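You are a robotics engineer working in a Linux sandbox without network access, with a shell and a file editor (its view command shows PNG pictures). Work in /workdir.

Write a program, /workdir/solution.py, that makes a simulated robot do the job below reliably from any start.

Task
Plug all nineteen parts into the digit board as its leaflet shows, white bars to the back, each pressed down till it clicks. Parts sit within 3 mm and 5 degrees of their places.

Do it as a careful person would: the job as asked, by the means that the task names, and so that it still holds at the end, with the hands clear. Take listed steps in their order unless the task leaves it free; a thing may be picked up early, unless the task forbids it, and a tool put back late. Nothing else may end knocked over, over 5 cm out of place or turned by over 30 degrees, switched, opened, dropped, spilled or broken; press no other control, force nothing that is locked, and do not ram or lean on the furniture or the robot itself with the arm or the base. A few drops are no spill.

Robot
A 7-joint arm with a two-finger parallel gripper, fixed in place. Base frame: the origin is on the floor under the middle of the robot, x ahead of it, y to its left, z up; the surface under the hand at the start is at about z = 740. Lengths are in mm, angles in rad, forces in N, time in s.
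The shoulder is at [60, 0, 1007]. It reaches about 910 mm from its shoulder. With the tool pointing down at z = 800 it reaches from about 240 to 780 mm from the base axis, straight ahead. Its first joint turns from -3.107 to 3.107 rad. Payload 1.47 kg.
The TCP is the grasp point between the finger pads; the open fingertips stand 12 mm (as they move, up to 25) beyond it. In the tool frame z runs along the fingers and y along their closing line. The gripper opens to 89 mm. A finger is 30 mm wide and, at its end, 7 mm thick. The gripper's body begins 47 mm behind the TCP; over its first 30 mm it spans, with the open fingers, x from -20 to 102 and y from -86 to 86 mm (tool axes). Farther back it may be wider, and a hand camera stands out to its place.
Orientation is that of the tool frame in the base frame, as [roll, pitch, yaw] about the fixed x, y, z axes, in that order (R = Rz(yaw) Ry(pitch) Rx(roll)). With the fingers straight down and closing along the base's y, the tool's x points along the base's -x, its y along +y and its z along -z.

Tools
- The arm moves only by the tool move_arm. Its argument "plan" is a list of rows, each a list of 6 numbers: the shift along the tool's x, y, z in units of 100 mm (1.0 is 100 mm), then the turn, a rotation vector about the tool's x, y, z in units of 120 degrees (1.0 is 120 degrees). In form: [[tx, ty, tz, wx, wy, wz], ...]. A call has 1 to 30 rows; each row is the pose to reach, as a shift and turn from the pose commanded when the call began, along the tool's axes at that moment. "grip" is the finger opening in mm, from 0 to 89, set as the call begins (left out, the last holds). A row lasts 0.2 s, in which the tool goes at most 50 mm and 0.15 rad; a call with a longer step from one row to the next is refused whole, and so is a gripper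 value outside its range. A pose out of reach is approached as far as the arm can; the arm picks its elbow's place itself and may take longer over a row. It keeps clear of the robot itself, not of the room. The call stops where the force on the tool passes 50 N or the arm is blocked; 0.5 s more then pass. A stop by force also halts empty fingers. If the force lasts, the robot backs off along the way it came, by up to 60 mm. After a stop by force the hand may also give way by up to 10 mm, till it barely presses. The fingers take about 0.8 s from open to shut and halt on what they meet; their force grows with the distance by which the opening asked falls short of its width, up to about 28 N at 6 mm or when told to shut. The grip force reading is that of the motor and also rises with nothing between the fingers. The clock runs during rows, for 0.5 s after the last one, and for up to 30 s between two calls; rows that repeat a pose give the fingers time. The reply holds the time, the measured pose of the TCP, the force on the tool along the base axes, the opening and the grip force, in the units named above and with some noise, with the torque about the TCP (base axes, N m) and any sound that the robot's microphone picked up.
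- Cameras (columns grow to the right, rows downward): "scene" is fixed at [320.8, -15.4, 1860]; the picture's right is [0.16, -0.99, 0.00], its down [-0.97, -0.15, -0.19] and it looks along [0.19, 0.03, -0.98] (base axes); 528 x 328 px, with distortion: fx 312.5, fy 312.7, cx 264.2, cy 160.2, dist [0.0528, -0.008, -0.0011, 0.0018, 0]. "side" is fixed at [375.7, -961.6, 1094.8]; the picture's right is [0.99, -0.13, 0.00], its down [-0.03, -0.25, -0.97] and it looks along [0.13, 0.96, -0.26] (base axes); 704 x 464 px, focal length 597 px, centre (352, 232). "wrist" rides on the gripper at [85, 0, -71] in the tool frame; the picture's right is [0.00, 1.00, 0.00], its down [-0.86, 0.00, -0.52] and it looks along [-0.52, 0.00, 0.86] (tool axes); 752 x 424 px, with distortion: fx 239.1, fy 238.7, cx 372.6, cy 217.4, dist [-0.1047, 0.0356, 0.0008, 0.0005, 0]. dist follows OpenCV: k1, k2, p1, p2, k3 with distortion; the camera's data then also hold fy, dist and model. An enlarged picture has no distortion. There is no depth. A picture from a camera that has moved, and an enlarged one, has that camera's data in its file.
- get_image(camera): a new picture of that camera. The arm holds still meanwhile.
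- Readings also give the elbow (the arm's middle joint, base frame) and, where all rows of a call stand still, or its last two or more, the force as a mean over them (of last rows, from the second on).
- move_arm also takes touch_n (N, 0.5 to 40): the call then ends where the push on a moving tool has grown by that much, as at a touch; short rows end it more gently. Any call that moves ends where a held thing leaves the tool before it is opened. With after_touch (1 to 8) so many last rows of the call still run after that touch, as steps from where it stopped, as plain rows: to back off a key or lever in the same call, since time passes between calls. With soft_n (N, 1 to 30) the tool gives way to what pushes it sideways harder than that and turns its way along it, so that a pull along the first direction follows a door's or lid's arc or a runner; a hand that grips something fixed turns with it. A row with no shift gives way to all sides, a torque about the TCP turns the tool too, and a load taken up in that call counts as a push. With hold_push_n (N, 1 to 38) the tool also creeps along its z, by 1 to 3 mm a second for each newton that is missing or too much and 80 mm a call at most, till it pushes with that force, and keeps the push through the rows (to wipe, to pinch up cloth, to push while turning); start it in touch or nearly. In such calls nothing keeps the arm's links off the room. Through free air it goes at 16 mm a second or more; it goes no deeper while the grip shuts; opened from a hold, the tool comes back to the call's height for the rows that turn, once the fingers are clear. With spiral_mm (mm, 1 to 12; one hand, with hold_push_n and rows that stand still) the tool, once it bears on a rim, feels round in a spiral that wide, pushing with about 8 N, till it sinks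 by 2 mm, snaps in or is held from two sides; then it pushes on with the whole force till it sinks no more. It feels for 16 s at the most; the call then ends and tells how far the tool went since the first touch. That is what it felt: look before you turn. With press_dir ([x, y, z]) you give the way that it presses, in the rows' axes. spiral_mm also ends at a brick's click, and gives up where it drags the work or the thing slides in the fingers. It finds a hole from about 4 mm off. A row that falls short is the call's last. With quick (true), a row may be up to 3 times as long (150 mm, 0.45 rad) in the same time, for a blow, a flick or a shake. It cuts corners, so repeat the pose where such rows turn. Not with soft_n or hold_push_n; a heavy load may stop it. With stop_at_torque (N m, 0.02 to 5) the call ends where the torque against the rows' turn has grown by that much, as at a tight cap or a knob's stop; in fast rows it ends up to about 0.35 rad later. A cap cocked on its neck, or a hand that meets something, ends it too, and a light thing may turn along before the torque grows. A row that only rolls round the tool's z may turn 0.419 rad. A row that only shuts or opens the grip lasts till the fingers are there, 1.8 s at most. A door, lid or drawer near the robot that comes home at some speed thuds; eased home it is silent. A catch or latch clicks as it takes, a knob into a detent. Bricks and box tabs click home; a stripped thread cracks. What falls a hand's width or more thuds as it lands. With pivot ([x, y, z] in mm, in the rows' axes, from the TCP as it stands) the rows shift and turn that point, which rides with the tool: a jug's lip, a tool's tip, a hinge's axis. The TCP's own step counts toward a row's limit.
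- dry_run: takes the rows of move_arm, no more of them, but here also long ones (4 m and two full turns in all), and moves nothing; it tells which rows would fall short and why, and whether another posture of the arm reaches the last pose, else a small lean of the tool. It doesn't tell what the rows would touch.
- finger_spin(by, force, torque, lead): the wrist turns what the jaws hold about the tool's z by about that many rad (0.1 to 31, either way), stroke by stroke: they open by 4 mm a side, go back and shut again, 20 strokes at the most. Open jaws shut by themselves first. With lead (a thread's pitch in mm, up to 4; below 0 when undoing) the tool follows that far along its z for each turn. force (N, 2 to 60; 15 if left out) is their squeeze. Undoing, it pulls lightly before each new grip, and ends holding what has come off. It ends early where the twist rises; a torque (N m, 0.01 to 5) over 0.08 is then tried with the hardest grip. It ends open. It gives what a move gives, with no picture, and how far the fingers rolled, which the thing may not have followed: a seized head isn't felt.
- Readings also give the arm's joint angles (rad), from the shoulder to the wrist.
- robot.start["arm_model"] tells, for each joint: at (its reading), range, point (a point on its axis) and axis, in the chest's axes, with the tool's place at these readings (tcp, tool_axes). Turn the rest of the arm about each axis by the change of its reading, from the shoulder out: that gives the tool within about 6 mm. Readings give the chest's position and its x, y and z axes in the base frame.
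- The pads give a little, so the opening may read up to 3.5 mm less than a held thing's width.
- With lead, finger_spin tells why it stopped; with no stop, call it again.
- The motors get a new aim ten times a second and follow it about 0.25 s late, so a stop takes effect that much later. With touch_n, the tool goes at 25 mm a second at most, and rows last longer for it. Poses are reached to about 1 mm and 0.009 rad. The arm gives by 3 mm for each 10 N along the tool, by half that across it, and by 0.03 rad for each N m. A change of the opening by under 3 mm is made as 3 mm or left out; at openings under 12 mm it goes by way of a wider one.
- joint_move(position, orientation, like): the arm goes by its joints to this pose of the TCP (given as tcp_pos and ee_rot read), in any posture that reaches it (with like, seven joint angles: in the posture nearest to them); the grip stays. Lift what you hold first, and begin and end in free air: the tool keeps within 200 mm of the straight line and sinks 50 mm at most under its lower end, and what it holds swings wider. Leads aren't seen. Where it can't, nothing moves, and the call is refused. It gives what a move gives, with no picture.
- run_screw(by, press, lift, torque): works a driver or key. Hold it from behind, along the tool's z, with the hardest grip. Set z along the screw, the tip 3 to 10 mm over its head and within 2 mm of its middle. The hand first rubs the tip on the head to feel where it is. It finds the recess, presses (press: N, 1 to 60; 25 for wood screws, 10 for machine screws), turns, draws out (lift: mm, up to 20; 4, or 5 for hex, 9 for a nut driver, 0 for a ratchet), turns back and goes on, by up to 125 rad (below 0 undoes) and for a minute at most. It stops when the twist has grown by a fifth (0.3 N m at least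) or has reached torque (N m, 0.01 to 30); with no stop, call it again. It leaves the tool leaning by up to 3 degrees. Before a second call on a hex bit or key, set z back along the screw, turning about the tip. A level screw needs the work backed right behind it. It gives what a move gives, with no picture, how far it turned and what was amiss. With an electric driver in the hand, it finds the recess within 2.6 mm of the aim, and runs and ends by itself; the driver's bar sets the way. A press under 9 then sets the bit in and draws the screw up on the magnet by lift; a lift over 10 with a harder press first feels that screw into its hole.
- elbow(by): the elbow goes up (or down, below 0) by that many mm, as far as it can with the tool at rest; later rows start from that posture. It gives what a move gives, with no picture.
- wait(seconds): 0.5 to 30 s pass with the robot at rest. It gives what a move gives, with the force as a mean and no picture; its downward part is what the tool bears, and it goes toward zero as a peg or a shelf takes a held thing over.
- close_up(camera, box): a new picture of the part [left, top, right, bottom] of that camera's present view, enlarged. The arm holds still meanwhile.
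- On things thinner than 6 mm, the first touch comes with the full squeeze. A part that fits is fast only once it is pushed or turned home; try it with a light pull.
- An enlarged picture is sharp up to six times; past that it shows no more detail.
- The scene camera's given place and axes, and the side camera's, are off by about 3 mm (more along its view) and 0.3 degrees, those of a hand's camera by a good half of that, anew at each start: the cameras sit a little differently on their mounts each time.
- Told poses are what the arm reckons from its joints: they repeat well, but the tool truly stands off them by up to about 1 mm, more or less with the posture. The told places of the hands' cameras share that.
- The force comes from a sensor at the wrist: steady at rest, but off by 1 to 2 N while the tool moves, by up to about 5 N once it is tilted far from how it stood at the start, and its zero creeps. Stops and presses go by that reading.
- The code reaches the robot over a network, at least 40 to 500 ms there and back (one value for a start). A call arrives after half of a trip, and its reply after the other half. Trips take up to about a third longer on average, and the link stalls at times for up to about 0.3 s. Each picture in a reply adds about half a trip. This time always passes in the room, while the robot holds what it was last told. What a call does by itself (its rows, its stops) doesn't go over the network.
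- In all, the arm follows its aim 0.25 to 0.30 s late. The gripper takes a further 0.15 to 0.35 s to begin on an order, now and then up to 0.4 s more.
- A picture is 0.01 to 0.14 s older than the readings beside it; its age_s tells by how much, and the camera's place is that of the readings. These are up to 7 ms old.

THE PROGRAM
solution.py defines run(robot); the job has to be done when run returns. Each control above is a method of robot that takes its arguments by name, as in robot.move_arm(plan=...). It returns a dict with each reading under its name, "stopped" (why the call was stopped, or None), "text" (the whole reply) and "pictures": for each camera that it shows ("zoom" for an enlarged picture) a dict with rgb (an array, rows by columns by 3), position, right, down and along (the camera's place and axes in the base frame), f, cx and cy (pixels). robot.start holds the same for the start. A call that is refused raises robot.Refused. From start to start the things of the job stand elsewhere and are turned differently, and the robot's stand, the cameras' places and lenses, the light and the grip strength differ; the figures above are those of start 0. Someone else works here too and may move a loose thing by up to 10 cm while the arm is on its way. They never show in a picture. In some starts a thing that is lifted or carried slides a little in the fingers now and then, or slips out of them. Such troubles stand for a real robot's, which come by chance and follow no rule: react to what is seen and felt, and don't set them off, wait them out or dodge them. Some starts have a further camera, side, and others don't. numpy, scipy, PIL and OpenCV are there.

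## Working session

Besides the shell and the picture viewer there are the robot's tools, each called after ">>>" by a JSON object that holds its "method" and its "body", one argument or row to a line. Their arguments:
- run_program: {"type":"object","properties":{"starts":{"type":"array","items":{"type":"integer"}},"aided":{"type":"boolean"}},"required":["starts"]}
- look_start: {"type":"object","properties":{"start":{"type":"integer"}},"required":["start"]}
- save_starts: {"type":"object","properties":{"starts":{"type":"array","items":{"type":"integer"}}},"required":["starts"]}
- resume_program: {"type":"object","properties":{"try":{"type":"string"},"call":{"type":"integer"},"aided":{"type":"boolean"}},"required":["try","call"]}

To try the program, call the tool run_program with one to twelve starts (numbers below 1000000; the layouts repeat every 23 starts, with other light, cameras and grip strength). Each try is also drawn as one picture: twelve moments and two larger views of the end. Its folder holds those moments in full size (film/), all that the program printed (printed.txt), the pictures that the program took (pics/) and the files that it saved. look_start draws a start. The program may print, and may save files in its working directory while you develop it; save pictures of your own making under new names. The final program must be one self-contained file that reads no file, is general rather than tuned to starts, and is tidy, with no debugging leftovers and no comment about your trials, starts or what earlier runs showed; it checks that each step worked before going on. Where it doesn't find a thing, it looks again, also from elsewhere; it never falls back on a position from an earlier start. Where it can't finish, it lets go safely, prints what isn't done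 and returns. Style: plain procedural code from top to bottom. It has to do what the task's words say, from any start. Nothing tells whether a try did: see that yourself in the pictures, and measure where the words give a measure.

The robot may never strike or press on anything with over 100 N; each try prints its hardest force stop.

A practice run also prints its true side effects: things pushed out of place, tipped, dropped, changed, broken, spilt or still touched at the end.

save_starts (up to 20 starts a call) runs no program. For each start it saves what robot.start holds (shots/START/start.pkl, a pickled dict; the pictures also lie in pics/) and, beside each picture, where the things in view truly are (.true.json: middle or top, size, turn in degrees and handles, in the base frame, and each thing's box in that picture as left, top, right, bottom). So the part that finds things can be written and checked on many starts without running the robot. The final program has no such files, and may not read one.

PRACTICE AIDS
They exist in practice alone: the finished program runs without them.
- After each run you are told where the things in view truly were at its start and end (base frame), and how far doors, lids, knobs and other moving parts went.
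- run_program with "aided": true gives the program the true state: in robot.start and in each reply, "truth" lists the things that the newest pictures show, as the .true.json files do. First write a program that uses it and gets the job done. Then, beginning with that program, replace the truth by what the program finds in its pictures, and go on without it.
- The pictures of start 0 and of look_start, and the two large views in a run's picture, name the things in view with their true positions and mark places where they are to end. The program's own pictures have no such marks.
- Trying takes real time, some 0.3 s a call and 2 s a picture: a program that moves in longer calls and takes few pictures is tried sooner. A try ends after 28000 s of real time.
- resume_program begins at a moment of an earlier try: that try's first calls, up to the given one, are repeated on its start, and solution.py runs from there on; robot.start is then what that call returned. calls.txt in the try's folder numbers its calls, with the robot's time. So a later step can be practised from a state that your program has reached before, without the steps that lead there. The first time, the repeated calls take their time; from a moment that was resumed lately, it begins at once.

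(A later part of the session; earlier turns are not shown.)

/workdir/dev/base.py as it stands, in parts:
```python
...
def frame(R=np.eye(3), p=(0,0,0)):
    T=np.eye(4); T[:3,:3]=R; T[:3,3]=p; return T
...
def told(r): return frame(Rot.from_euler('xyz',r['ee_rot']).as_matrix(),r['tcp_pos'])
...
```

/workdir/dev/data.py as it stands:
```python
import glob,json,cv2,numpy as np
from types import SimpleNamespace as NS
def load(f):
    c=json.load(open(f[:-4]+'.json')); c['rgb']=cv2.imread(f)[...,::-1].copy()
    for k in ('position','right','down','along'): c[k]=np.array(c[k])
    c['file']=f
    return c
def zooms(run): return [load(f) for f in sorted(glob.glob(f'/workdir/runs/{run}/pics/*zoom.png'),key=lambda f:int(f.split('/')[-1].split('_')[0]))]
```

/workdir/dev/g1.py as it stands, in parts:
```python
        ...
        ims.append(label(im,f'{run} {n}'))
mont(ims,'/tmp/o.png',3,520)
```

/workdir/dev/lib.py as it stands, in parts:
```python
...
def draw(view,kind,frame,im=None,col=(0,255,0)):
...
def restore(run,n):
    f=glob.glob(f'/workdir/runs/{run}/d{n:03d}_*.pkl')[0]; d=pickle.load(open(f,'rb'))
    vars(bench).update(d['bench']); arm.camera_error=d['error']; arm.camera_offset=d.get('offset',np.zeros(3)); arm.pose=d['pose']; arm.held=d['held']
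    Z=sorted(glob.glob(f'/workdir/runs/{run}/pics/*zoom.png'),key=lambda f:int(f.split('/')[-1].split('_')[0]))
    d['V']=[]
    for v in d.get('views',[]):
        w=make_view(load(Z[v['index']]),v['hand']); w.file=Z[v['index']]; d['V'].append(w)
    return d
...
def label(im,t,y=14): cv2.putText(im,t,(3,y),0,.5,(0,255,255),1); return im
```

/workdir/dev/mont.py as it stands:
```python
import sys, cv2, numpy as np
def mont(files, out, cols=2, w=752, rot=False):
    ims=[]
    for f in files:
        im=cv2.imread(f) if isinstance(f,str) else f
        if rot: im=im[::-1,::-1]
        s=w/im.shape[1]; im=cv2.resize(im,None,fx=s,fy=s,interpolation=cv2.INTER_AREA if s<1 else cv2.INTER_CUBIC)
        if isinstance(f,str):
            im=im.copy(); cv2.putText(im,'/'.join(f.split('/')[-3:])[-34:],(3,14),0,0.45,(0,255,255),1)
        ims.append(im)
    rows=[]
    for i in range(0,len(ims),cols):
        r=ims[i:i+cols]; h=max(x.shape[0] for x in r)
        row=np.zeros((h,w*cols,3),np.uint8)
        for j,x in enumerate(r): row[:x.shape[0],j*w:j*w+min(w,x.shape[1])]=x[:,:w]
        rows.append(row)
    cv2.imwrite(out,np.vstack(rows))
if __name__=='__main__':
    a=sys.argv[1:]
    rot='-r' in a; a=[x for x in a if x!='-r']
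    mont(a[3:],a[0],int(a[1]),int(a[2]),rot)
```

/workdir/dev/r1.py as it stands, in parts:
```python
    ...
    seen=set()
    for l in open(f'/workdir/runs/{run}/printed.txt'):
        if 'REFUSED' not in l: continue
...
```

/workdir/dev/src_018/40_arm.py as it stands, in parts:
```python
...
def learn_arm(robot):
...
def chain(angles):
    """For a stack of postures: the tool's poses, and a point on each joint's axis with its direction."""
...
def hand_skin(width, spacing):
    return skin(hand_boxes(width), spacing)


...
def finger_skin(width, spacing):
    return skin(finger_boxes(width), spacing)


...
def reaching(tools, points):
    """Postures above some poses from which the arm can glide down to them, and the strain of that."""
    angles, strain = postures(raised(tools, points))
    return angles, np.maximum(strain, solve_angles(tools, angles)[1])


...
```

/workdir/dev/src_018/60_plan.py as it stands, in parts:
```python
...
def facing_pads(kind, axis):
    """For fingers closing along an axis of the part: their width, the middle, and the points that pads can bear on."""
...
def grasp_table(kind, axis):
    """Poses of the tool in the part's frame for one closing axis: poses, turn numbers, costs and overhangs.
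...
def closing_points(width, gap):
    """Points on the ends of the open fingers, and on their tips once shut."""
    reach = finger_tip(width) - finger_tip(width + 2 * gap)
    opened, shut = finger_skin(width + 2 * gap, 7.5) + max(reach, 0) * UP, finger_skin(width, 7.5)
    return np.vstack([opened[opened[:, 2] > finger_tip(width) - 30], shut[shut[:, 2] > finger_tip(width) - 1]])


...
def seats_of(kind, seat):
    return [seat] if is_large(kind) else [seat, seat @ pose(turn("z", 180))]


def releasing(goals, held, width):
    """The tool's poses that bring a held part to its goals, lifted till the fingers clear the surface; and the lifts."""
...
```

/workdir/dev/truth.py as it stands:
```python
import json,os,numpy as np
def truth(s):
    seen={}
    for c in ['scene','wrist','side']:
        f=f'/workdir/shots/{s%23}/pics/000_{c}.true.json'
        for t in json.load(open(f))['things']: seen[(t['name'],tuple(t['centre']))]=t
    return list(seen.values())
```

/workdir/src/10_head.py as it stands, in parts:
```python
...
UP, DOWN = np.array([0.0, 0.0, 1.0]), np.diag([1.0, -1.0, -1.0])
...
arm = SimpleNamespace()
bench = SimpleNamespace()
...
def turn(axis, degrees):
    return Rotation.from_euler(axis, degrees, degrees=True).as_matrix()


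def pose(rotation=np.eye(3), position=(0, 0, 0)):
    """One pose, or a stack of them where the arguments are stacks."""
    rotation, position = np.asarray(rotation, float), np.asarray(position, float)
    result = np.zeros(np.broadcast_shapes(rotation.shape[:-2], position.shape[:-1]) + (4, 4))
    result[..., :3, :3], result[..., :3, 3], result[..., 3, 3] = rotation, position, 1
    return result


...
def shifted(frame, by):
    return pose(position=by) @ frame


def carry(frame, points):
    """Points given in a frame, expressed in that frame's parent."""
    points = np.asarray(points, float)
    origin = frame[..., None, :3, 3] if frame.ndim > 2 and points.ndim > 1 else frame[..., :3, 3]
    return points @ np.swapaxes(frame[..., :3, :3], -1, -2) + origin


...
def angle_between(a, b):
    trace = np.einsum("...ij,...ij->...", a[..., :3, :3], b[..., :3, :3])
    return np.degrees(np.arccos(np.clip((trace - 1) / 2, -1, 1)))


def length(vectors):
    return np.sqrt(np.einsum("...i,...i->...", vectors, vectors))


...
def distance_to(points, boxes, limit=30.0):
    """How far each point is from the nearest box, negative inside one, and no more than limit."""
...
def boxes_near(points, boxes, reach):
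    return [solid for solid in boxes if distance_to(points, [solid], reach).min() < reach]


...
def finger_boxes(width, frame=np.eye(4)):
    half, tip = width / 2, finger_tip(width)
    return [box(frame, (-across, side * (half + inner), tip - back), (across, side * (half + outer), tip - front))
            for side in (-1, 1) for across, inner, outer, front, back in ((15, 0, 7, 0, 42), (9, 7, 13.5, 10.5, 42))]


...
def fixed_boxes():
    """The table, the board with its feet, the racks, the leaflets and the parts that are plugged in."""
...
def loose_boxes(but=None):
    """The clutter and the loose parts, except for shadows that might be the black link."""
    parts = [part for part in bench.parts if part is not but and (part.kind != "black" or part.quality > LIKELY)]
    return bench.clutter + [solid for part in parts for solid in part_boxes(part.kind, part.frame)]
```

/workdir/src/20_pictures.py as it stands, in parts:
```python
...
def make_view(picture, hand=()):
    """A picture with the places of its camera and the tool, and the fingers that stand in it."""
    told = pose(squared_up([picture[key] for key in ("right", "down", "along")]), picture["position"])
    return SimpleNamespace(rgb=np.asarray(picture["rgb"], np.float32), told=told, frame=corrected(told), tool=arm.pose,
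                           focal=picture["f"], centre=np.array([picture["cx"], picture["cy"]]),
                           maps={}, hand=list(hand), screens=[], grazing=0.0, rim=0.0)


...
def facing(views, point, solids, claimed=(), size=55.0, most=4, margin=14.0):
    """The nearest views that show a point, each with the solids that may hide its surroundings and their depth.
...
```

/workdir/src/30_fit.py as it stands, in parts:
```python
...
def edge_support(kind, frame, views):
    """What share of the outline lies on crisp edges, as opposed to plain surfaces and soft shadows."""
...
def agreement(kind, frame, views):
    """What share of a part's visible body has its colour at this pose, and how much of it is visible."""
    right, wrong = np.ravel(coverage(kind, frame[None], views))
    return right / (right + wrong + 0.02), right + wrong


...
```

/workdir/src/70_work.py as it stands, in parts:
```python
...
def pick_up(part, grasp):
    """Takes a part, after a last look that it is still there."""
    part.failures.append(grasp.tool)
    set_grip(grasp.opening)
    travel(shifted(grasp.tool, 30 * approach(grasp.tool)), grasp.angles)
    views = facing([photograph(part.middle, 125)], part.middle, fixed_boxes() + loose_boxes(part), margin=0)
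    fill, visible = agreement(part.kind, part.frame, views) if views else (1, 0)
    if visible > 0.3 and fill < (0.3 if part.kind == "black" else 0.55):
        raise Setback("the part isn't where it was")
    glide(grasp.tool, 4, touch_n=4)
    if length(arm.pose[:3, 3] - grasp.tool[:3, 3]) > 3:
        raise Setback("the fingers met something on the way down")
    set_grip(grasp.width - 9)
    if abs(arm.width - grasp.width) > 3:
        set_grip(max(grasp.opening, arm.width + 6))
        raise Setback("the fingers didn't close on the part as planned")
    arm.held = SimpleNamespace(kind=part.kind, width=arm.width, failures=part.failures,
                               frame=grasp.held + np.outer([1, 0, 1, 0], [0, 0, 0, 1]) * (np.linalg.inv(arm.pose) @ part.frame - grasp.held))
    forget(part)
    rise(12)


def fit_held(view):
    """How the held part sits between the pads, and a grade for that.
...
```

```bash
cd /workdir/dev; cat > e4.py <<'E'
from lib import *
for run,n,xy in (('018_start0',62,(-56,-46)),('018_start0',106,(21,84)),('018_start5',30,(84,-46)),('018_start5',72,(0,-46)),('018_start5',198,(21,84))):
    s=int(run.split('start')[1])%23
    learn_arm(SimpleNamespace(start=pickle.load(open(f'/workdir/shots/{s}/start.pkl','rb'))))
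    d=restore(run,n); h=arm.held; was=h.frame; h.frame=d['old']; new=fit_held(d['V'][0])[0]
    seat=min(seats_of(h.kind,bench.board@pose(position=(*xy,0))),key=lambda s:angle_between(s,arm.pose@was))
    for name,f in (('old',d['old']),('was',was),('new',new)):
        tools,lifts=releasing(seat[None],f,32)
        H=carry(tools[0],hand_skin(42,13)); D=distance_to(H,fixed_boxes()); 
        F=distance_to(carry(tools[0],finger_skin(42,7.5)),fixed_boxes()[2:]).min()
        a,st=reaching(tools,np.vstack([finger_skin(42,50),45*UP]))
        print(run,n,name,'lift',lifts,'lean %.1f'%np.degrees(np.arccos(-tools[0,2,2])),'hand',D.min().round(1),hand_skin(42,13)[D.argmin()],'fing',F.round(1),a[0],st)
E
OMP_NUM_THREADS=1 python3 e4.py
cat > g2.py <<'E'
from lib import *
for run,n in (('018_start0',95),('018_start0',200),('018_start5',52),('018_start5',202),('018_start6',90)):
    s=int(run.split('start')[1])%23
    learn_arm(SimpleNamespace(start=pickle.load(open(f'/workdir/shots/{s}/start.pkl','rb'))))
    d=restore(run,n); part=d['part']; print(run,n)
    fixed, loose = (boxes_near(part.middle, boxes, 90) for boxes in (fixed_boxes(), loose_boxes(part)))
    for axis in (1,2):
        width = facing_pads(part.kind, axis)[0]; tools,turns,costs,over=grasp_table(part.kind,axis); tools=part.frame@tools
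        u=tools[:,2,2]<-np.cos(np.radians(56)); tools=tools[u]
        if not len(tools): continue
        F=distance_to(carry(tools,closing_points(width,2.5)),fixed).min(1); ok=F>0.6
        print(' axis',axis,'finger best',F.max().round(1),ok.sum())
        if ok.any():
            T=tools[ok][::max(1,ok.sum()//200)]; T=np.concatenate([T,T@pose(turn('z',180))]); H=distance_to(carry(T,hand_skin(width+5,13)),fixed_boxes()).min(1)
            a,st=reaching(T,np.vstack([finger_skin(width,50),45*UP])); f,P,_=chain(a); S=length(P[:,5]-P[:,1])
            print('   hand ok',(H>4).sum(),'reach ok',np.isfinite(st).sum(),'both',((H>4)&np.isfinite(st)).sum(),'min wrist dist',length(carry(T,(0,0,-250))-arm.points[1]).min().round(), 'best hand among reach',H[np.isfinite(st)].max(initial=-99).round(1))
E
OMP_NUM_THREADS=1 python3 g2.py
```

```text
018_start0 62 old lift [8.28] lean 60.0 hand 21.1 [-16.   -45.   -16.33] fing 19.8 [-0.16  0.47 -0.    2.84 -0.15 -1.21 -0.03] [2.1]
018_start0 62 was lift [1.67] lean 63.4 hand 18.9 [-16.    45.   -16.33] fing 21.0 [-0.15  0.55 -0.    2.82 -0.13 -1.33 -0.03] [inf]
018_start0 62 new lift [7.68] lean 61.5 hand 20.1 [-16.   -45.   -16.33] fing 18.2 [-0.16  0.51 -0.    2.82 -0.14 -1.26 -0.03] [1.91]
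018_start0 106 old lift [4.69] lean 55.0 hand 4.1 [-16.    45.   -16.33] fing 6.5 [ 0.33  0.46  0.01  2.55  0.38 -0.84 -0.07] [0.1]
018_start0 106 was lift [1.] lean 55.7 hand 4.0 [-16.    45.   -16.33] fing 6.5 [ 0.33  0.47  0.01  2.55  0.39 -0.86 -0.07] [0.1]
018_start0 106 new lift [2.58] lean 55.0 hand 4.1 [-16.    45.   -16.33] fing 6.4 [ 0.33  0.46  0.01  2.55  0.38 -0.84 -0.07] [0.1]
018_start5 30 old lift [7.56] lean 60.0 hand 4.1 [-16.    65.   -34.33] fing 18.0 [-0.53  0.68 -0.01  2.19 -0.65 -0.82  0.2 ] [0.14]
018_start5 30 was lift [3.82] lean 61.3 hand 3.1 [-16.    65.   -34.33] fing 17.2 [-0.53  0.69 -0.01  2.19 -0.63 -0.86  0.17] [0.14]
018_start5 30 new lift [7.29] lean 61.2 hand 4.0 [-16.    65.   -34.33] fing 18.1 [-0.53  0.69 -0.01  2.18 -0.64 -0.85  0.18] [0.14]
018_start5 72 old lift [8.07] lean 60.0 hand 16.4 [ -5.33  45.   -16.33] fing 12.5 [-0.64  0.57 -0.01  2.46 -0.69 -0.96  0.09] [0.16]
018_start5 72 was lift [1.8] lean 63.8 hand 15.6 [ -5.33  45.   -16.33] fing 13.1 [-0.66  0.63 -0.01  2.44 -0.72 -1.07  0.04] [inf]
018_start5 72 new lift [7.29] lean 60.9 hand 15.1 [ -5.33  45.   -16.33] fing 13.1 [-0.64  0.59 -0.01  2.45 -0.69 -0.99  0.08] [0.15]
018_start5 198 old lift [4.89] lean 55.0 hand 4.1 [-16.    45.   -16.33] fing 6.5 [-0.2   0.45 -0.    2.58 -0.22 -0.86  0.03] [0.05]
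018_start5 198 was lift [0.] lean 59.8 hand 1.5 [-16.    45.   -16.33] fing 6.3 [-0.2   0.53 -0.    2.59 -0.22 -1.01  0.01] [0.05]
018_start5 198 new lift [3.43] lean 55.0 hand 4.1 [-16.    45.   -16.33] fing 6.4 [-0.2   0.45 -0.    2.59 -0.22 -0.86  0.03] [0.05]
018_start0 95
 axis 1 finger best -6.7 0
 axis 2 finger best 1.2 8
   hand ok 8 reach ok 5 both 0 min wrist dist 673.0 best hand among reach -6.0
018_start0 200
 axis 1 finger best -1.2 0
 axis 2 finger best -4.5 0
018_start5 52
 axis 1 finger best -7.9 0
 axis 2 finger best 1.3 5
   hand ok 10 reach ok 0 both 0 min wrist dist 717.0 best hand among reach -99.0
018_start5 202
 axis 1 finger best 14.0 2871
   hand ok 93 reach ok 0 both 0 min wrist dist 798.0 best hand among reach -99.0
 axis 2 finger best 7.0 77
   hand ok 0 reach ok 0 both 0 min wrist dist 791.0 best hand among reach -99.0
018_start6 90
 axis 1 finger best 14.0 2873
   hand ok 139 reach ok 44 both 0 min wrist dist 656.0 best hand among reach -8.7
 axis 2 finger best 7.0 77
   hand ok 84 reach ok 0 both 0 min wrist dist 805.0 best hand among reach -99.0
```

```bash
cd /workdir/dev; cat > e5.py <<'E'
from lib import *
import re
ims=[]
for run in ('018_start0','018_start5','018_start6'):
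    s=int(run.split('start')[1])%23
    learn_arm(SimpleNamespace(start=pickle.load(open(f'/workdir/shots/{s}/start.pkl','rb'))))
    L=open(f'/workdir/runs/{run}/printed.txt').read().split('\n')
    Z=sorted(glob.glob(f'/workdir/runs/{run}/pics/*zoom.png'),key=lambda f:int(f.split('/')[-1].split('_')[0]))
    for i,l in enumerate(L):
        m=re.match(r'  plan d(\d+) .* o([\d.]+) ',l)
        if not m: continue
        n=int(m[1]); c=restore(run,n-1); k=c['views'][-1]['index']+1; d=restore(run,n); part=d['part']
        pic=load(Z[k]); v=make_view(pic); tool=v.told@np.linalg.inv(arm.camera); v.hand=finger_boxes(float(m[2]),shifted(tool,-arm.camera_offset))
        V=facing([v],part.middle,fixed_boxes()+loose_boxes(part),margin=0)
        fill,vis=agreement(part.kind,part.frame,V) if V else (1,0)
        bad=any("isn't where" in x for x in L[i+1:i+6] if 'REFUSED' not in x) 
        print(run[4:],n,part.kind,'%.2f %.2f %.2f'%(fill,vis,edge_support(part.kind,part.frame,V) if V else -1),'ALARM'*bad,end=' | ')
        if fill<0.72 and V: ims.append(label(draw(v,part.kind,part.frame),f'{run} {n} {fill:.2f}'))
mont(ims[:12],'/tmp/o.png',3,500)
E
OMP_NUM_THREADS=1 python3 e5.py
```

```text
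start0 3 display 0.76 0.49 0.87  | start0 9 decoder 0.97 0.77 0.79  | start0 14 beige 0.81 0.88 0.27  | start0 19 beige 0.90 1.05 0.76  | start0 21 beige 0.93 0.82 0.79  | start0 24 beige 0.91 0.83 0.77  | start0 29 beige 0.86 0.77 0.79  | start0 38 beige 0.91 1.05 0.74  | start0 40 beige 0.89 0.87 0.68  | start0 45 beige 0.82 0.91 0.58  | start0 52 beige 0.79 0.63 0.78 ALARM | start0 54 beige 0.00 0.91 0.16 ALARM | start0 56 beige 0.96 0.91 0.72  | start0 61 beige 0.91 0.91 0.76  | start0 64 beige 0.91 0.91 0.87  | start0 72 beige 0.92 1.08 0.72  | start0 74 beige 0.94 1.00 0.81  | start0 78 beige 0.95 1.00 0.76  | start0 81 beige 0.94 1.14 0.66  | start0 83 beige 0.94 1.00 0.77  | start0 89 green 0.98 0.82 0.75  | start0 97 green 0.98 0.79 0.50  | start0 103 green 0.96 0.96 0.80  | start0 105 green 0.94 0.82 0.85  | start0 108 green 0.96 0.96 0.87  | start0 110 green 0.97 0.79 0.77  | start0 121 green 0.94 0.85 0.80  | start0 188 blue 0.93 1.04 0.69  | start0 190 blue 0.92 1.14 0.62  | start0 192 blue 0.90 0.77 0.73  | start0 195 blue 0.97 0.78 0.40  | start0 202 blue 0.97 0.77 0.16  | start5 4 display 0.93 0.29 0.83  | start5 6 display 0.64 0.43 0.37  | start5 12 decoder 0.92 0.85 0.82  | start5 18 beige 0.85 0.87 0.82  | start5 27 beige 0.96 0.97 0.77  | start5 29 beige 0.75 0.91 0.34  | start5 32 beige 0.50 0.92 0.44 ALARM | start5 34 beige 0.96 0.94 0.86  | start5 40 beige 0.73 0.87 0.78  | start5 45 beige 0.81 1.01 0.83  | start5 47 beige 0.61 0.83 0.30  | start5 57 beige 0.57 0.83 0.52  | start5 62 beige 0.91 1.01 0.59  | start5 68 beige 0.83 0.88 0.82  | start5 71 beige 0.68 0.92 0.77 ALARM | start5 74 beige 0.00 0.92 0.22 ALARM | start5 76 beige 0.84 0.91 0.48  | start5 84 beige 0.80 0.69 0.78  | start5 86 beige 0.80 0.91 0.50  | start5 95 beige 0.73 0.92 0.45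  | start5 106 beige 0.62 0.75 0.81  | start5 108 beige 0.68 0.92 0.59  | start5 113 green 0.92 1.09 0.71  | start5 115 green 0.96 0.79 0.72  | start5 120 green 0.89 0.95 0.73  | start5 122 green 0.97 0.79 0.38  | start5 129 green 0.92 0.96 0.83  | start5 131 green 0.97 0.79 0.46  | start5 136 green 0.89 0.95 0.82  | start5 138 green 0.97 0.79 0.06  | start5 143 green 0.89 0.96 0.74  | start5 145 green 0.97 0.79 0.48  | start5 151 green 0.95 0.96 0.89  | start5 153 green 0.97 0.79 0.56  | start5 158 green 0.93 0.96 0.73  | start5 160 green 0.95 0.79 0.37  | start5 165 green 0.90 0.95 0.77  | start5 167 green 0.97 0.79 0.47  | start5 174 green 0.94 0.96 0.54  | start5 176 green 0.98 0.78 0.55  | start5 183 green 0.96 0.96 0.79  | start5 185 green 0.97 0.79 0.11  | start5 190 green 0.91 0.38 0.78  | start5 195 green 0.92 0.95 0.76  | start5 197 green 0.89 0.65 0.72  | start5 200 green 0.96 0.96 0.84  | start5 206 green 0.97 0.79 0.38  | start6 3 display 0.78 0.44 0.70  | start6 8 decoder 0.49 0.85 0.88 ALARM | start6 10 decoder 0.85 0.93 0.85  | start6 15 beige 0.96 1.00 0.76  | start6 20 beige 0.91 0.88 0.36  | start6 25 beige 0.89 1.14 0.57  | start6 27 beige 0.89 0.88 0.62  | start6 32 beige 0.96 0.88 0.64  | start6 37 beige 0.78 0.92 0.55  | start6 42 beige 0.86 0.91 0.03  | start6 44 beige 0.91 1.14 0.57  | start6 46 beige 0.94 0.92 0.40  | start6 51 beige 0.84 0.92 0.50  | start6 56 beige 0.90 1.03 0.78  | start6 58 beige 0.94 1.00 0.40  | start6 65 beige 0.91 1.14 0.72  | start6 67 beige 0.86 1.05 0.60  | start6 69 beige 0.95 1.14 0.53  | start6 71 beige 0.95 1.00 0.61  | start6 76 green 0.95 0.93 0.62  | start6 78 green 0.91 0.79 0.46  | start6 83 green 0.88 0.96 0.58  | start6 85 green 0.77 0.41 0.60  | start6 94 green 0.97 0.79 0.51  | start6 101 green 0.96 0.96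 0.81  | start6 103 green 0.92 0.79 0.27  | start6 110 green 0.96 0.96 0.77  | start6 112 green 0.97 0.79 0.78  | start6 118 green 0.96 0.96 0.77  | start6 120 green 0.87 0.79 0.48  | start6 125 green 0.93 1.09 0.69  | start6 127 green 0.83 0.79 0.25  | start6 134 green 0.93 0.85 0.50  | start6 139 green 0.94 0.85 0.83  | start6 204 blue 0.90 1.13 0.47  | start6 206 blue 0.94 1.14 0.74  | start6 208 blue 0.95 0.78 0.13  | 
```

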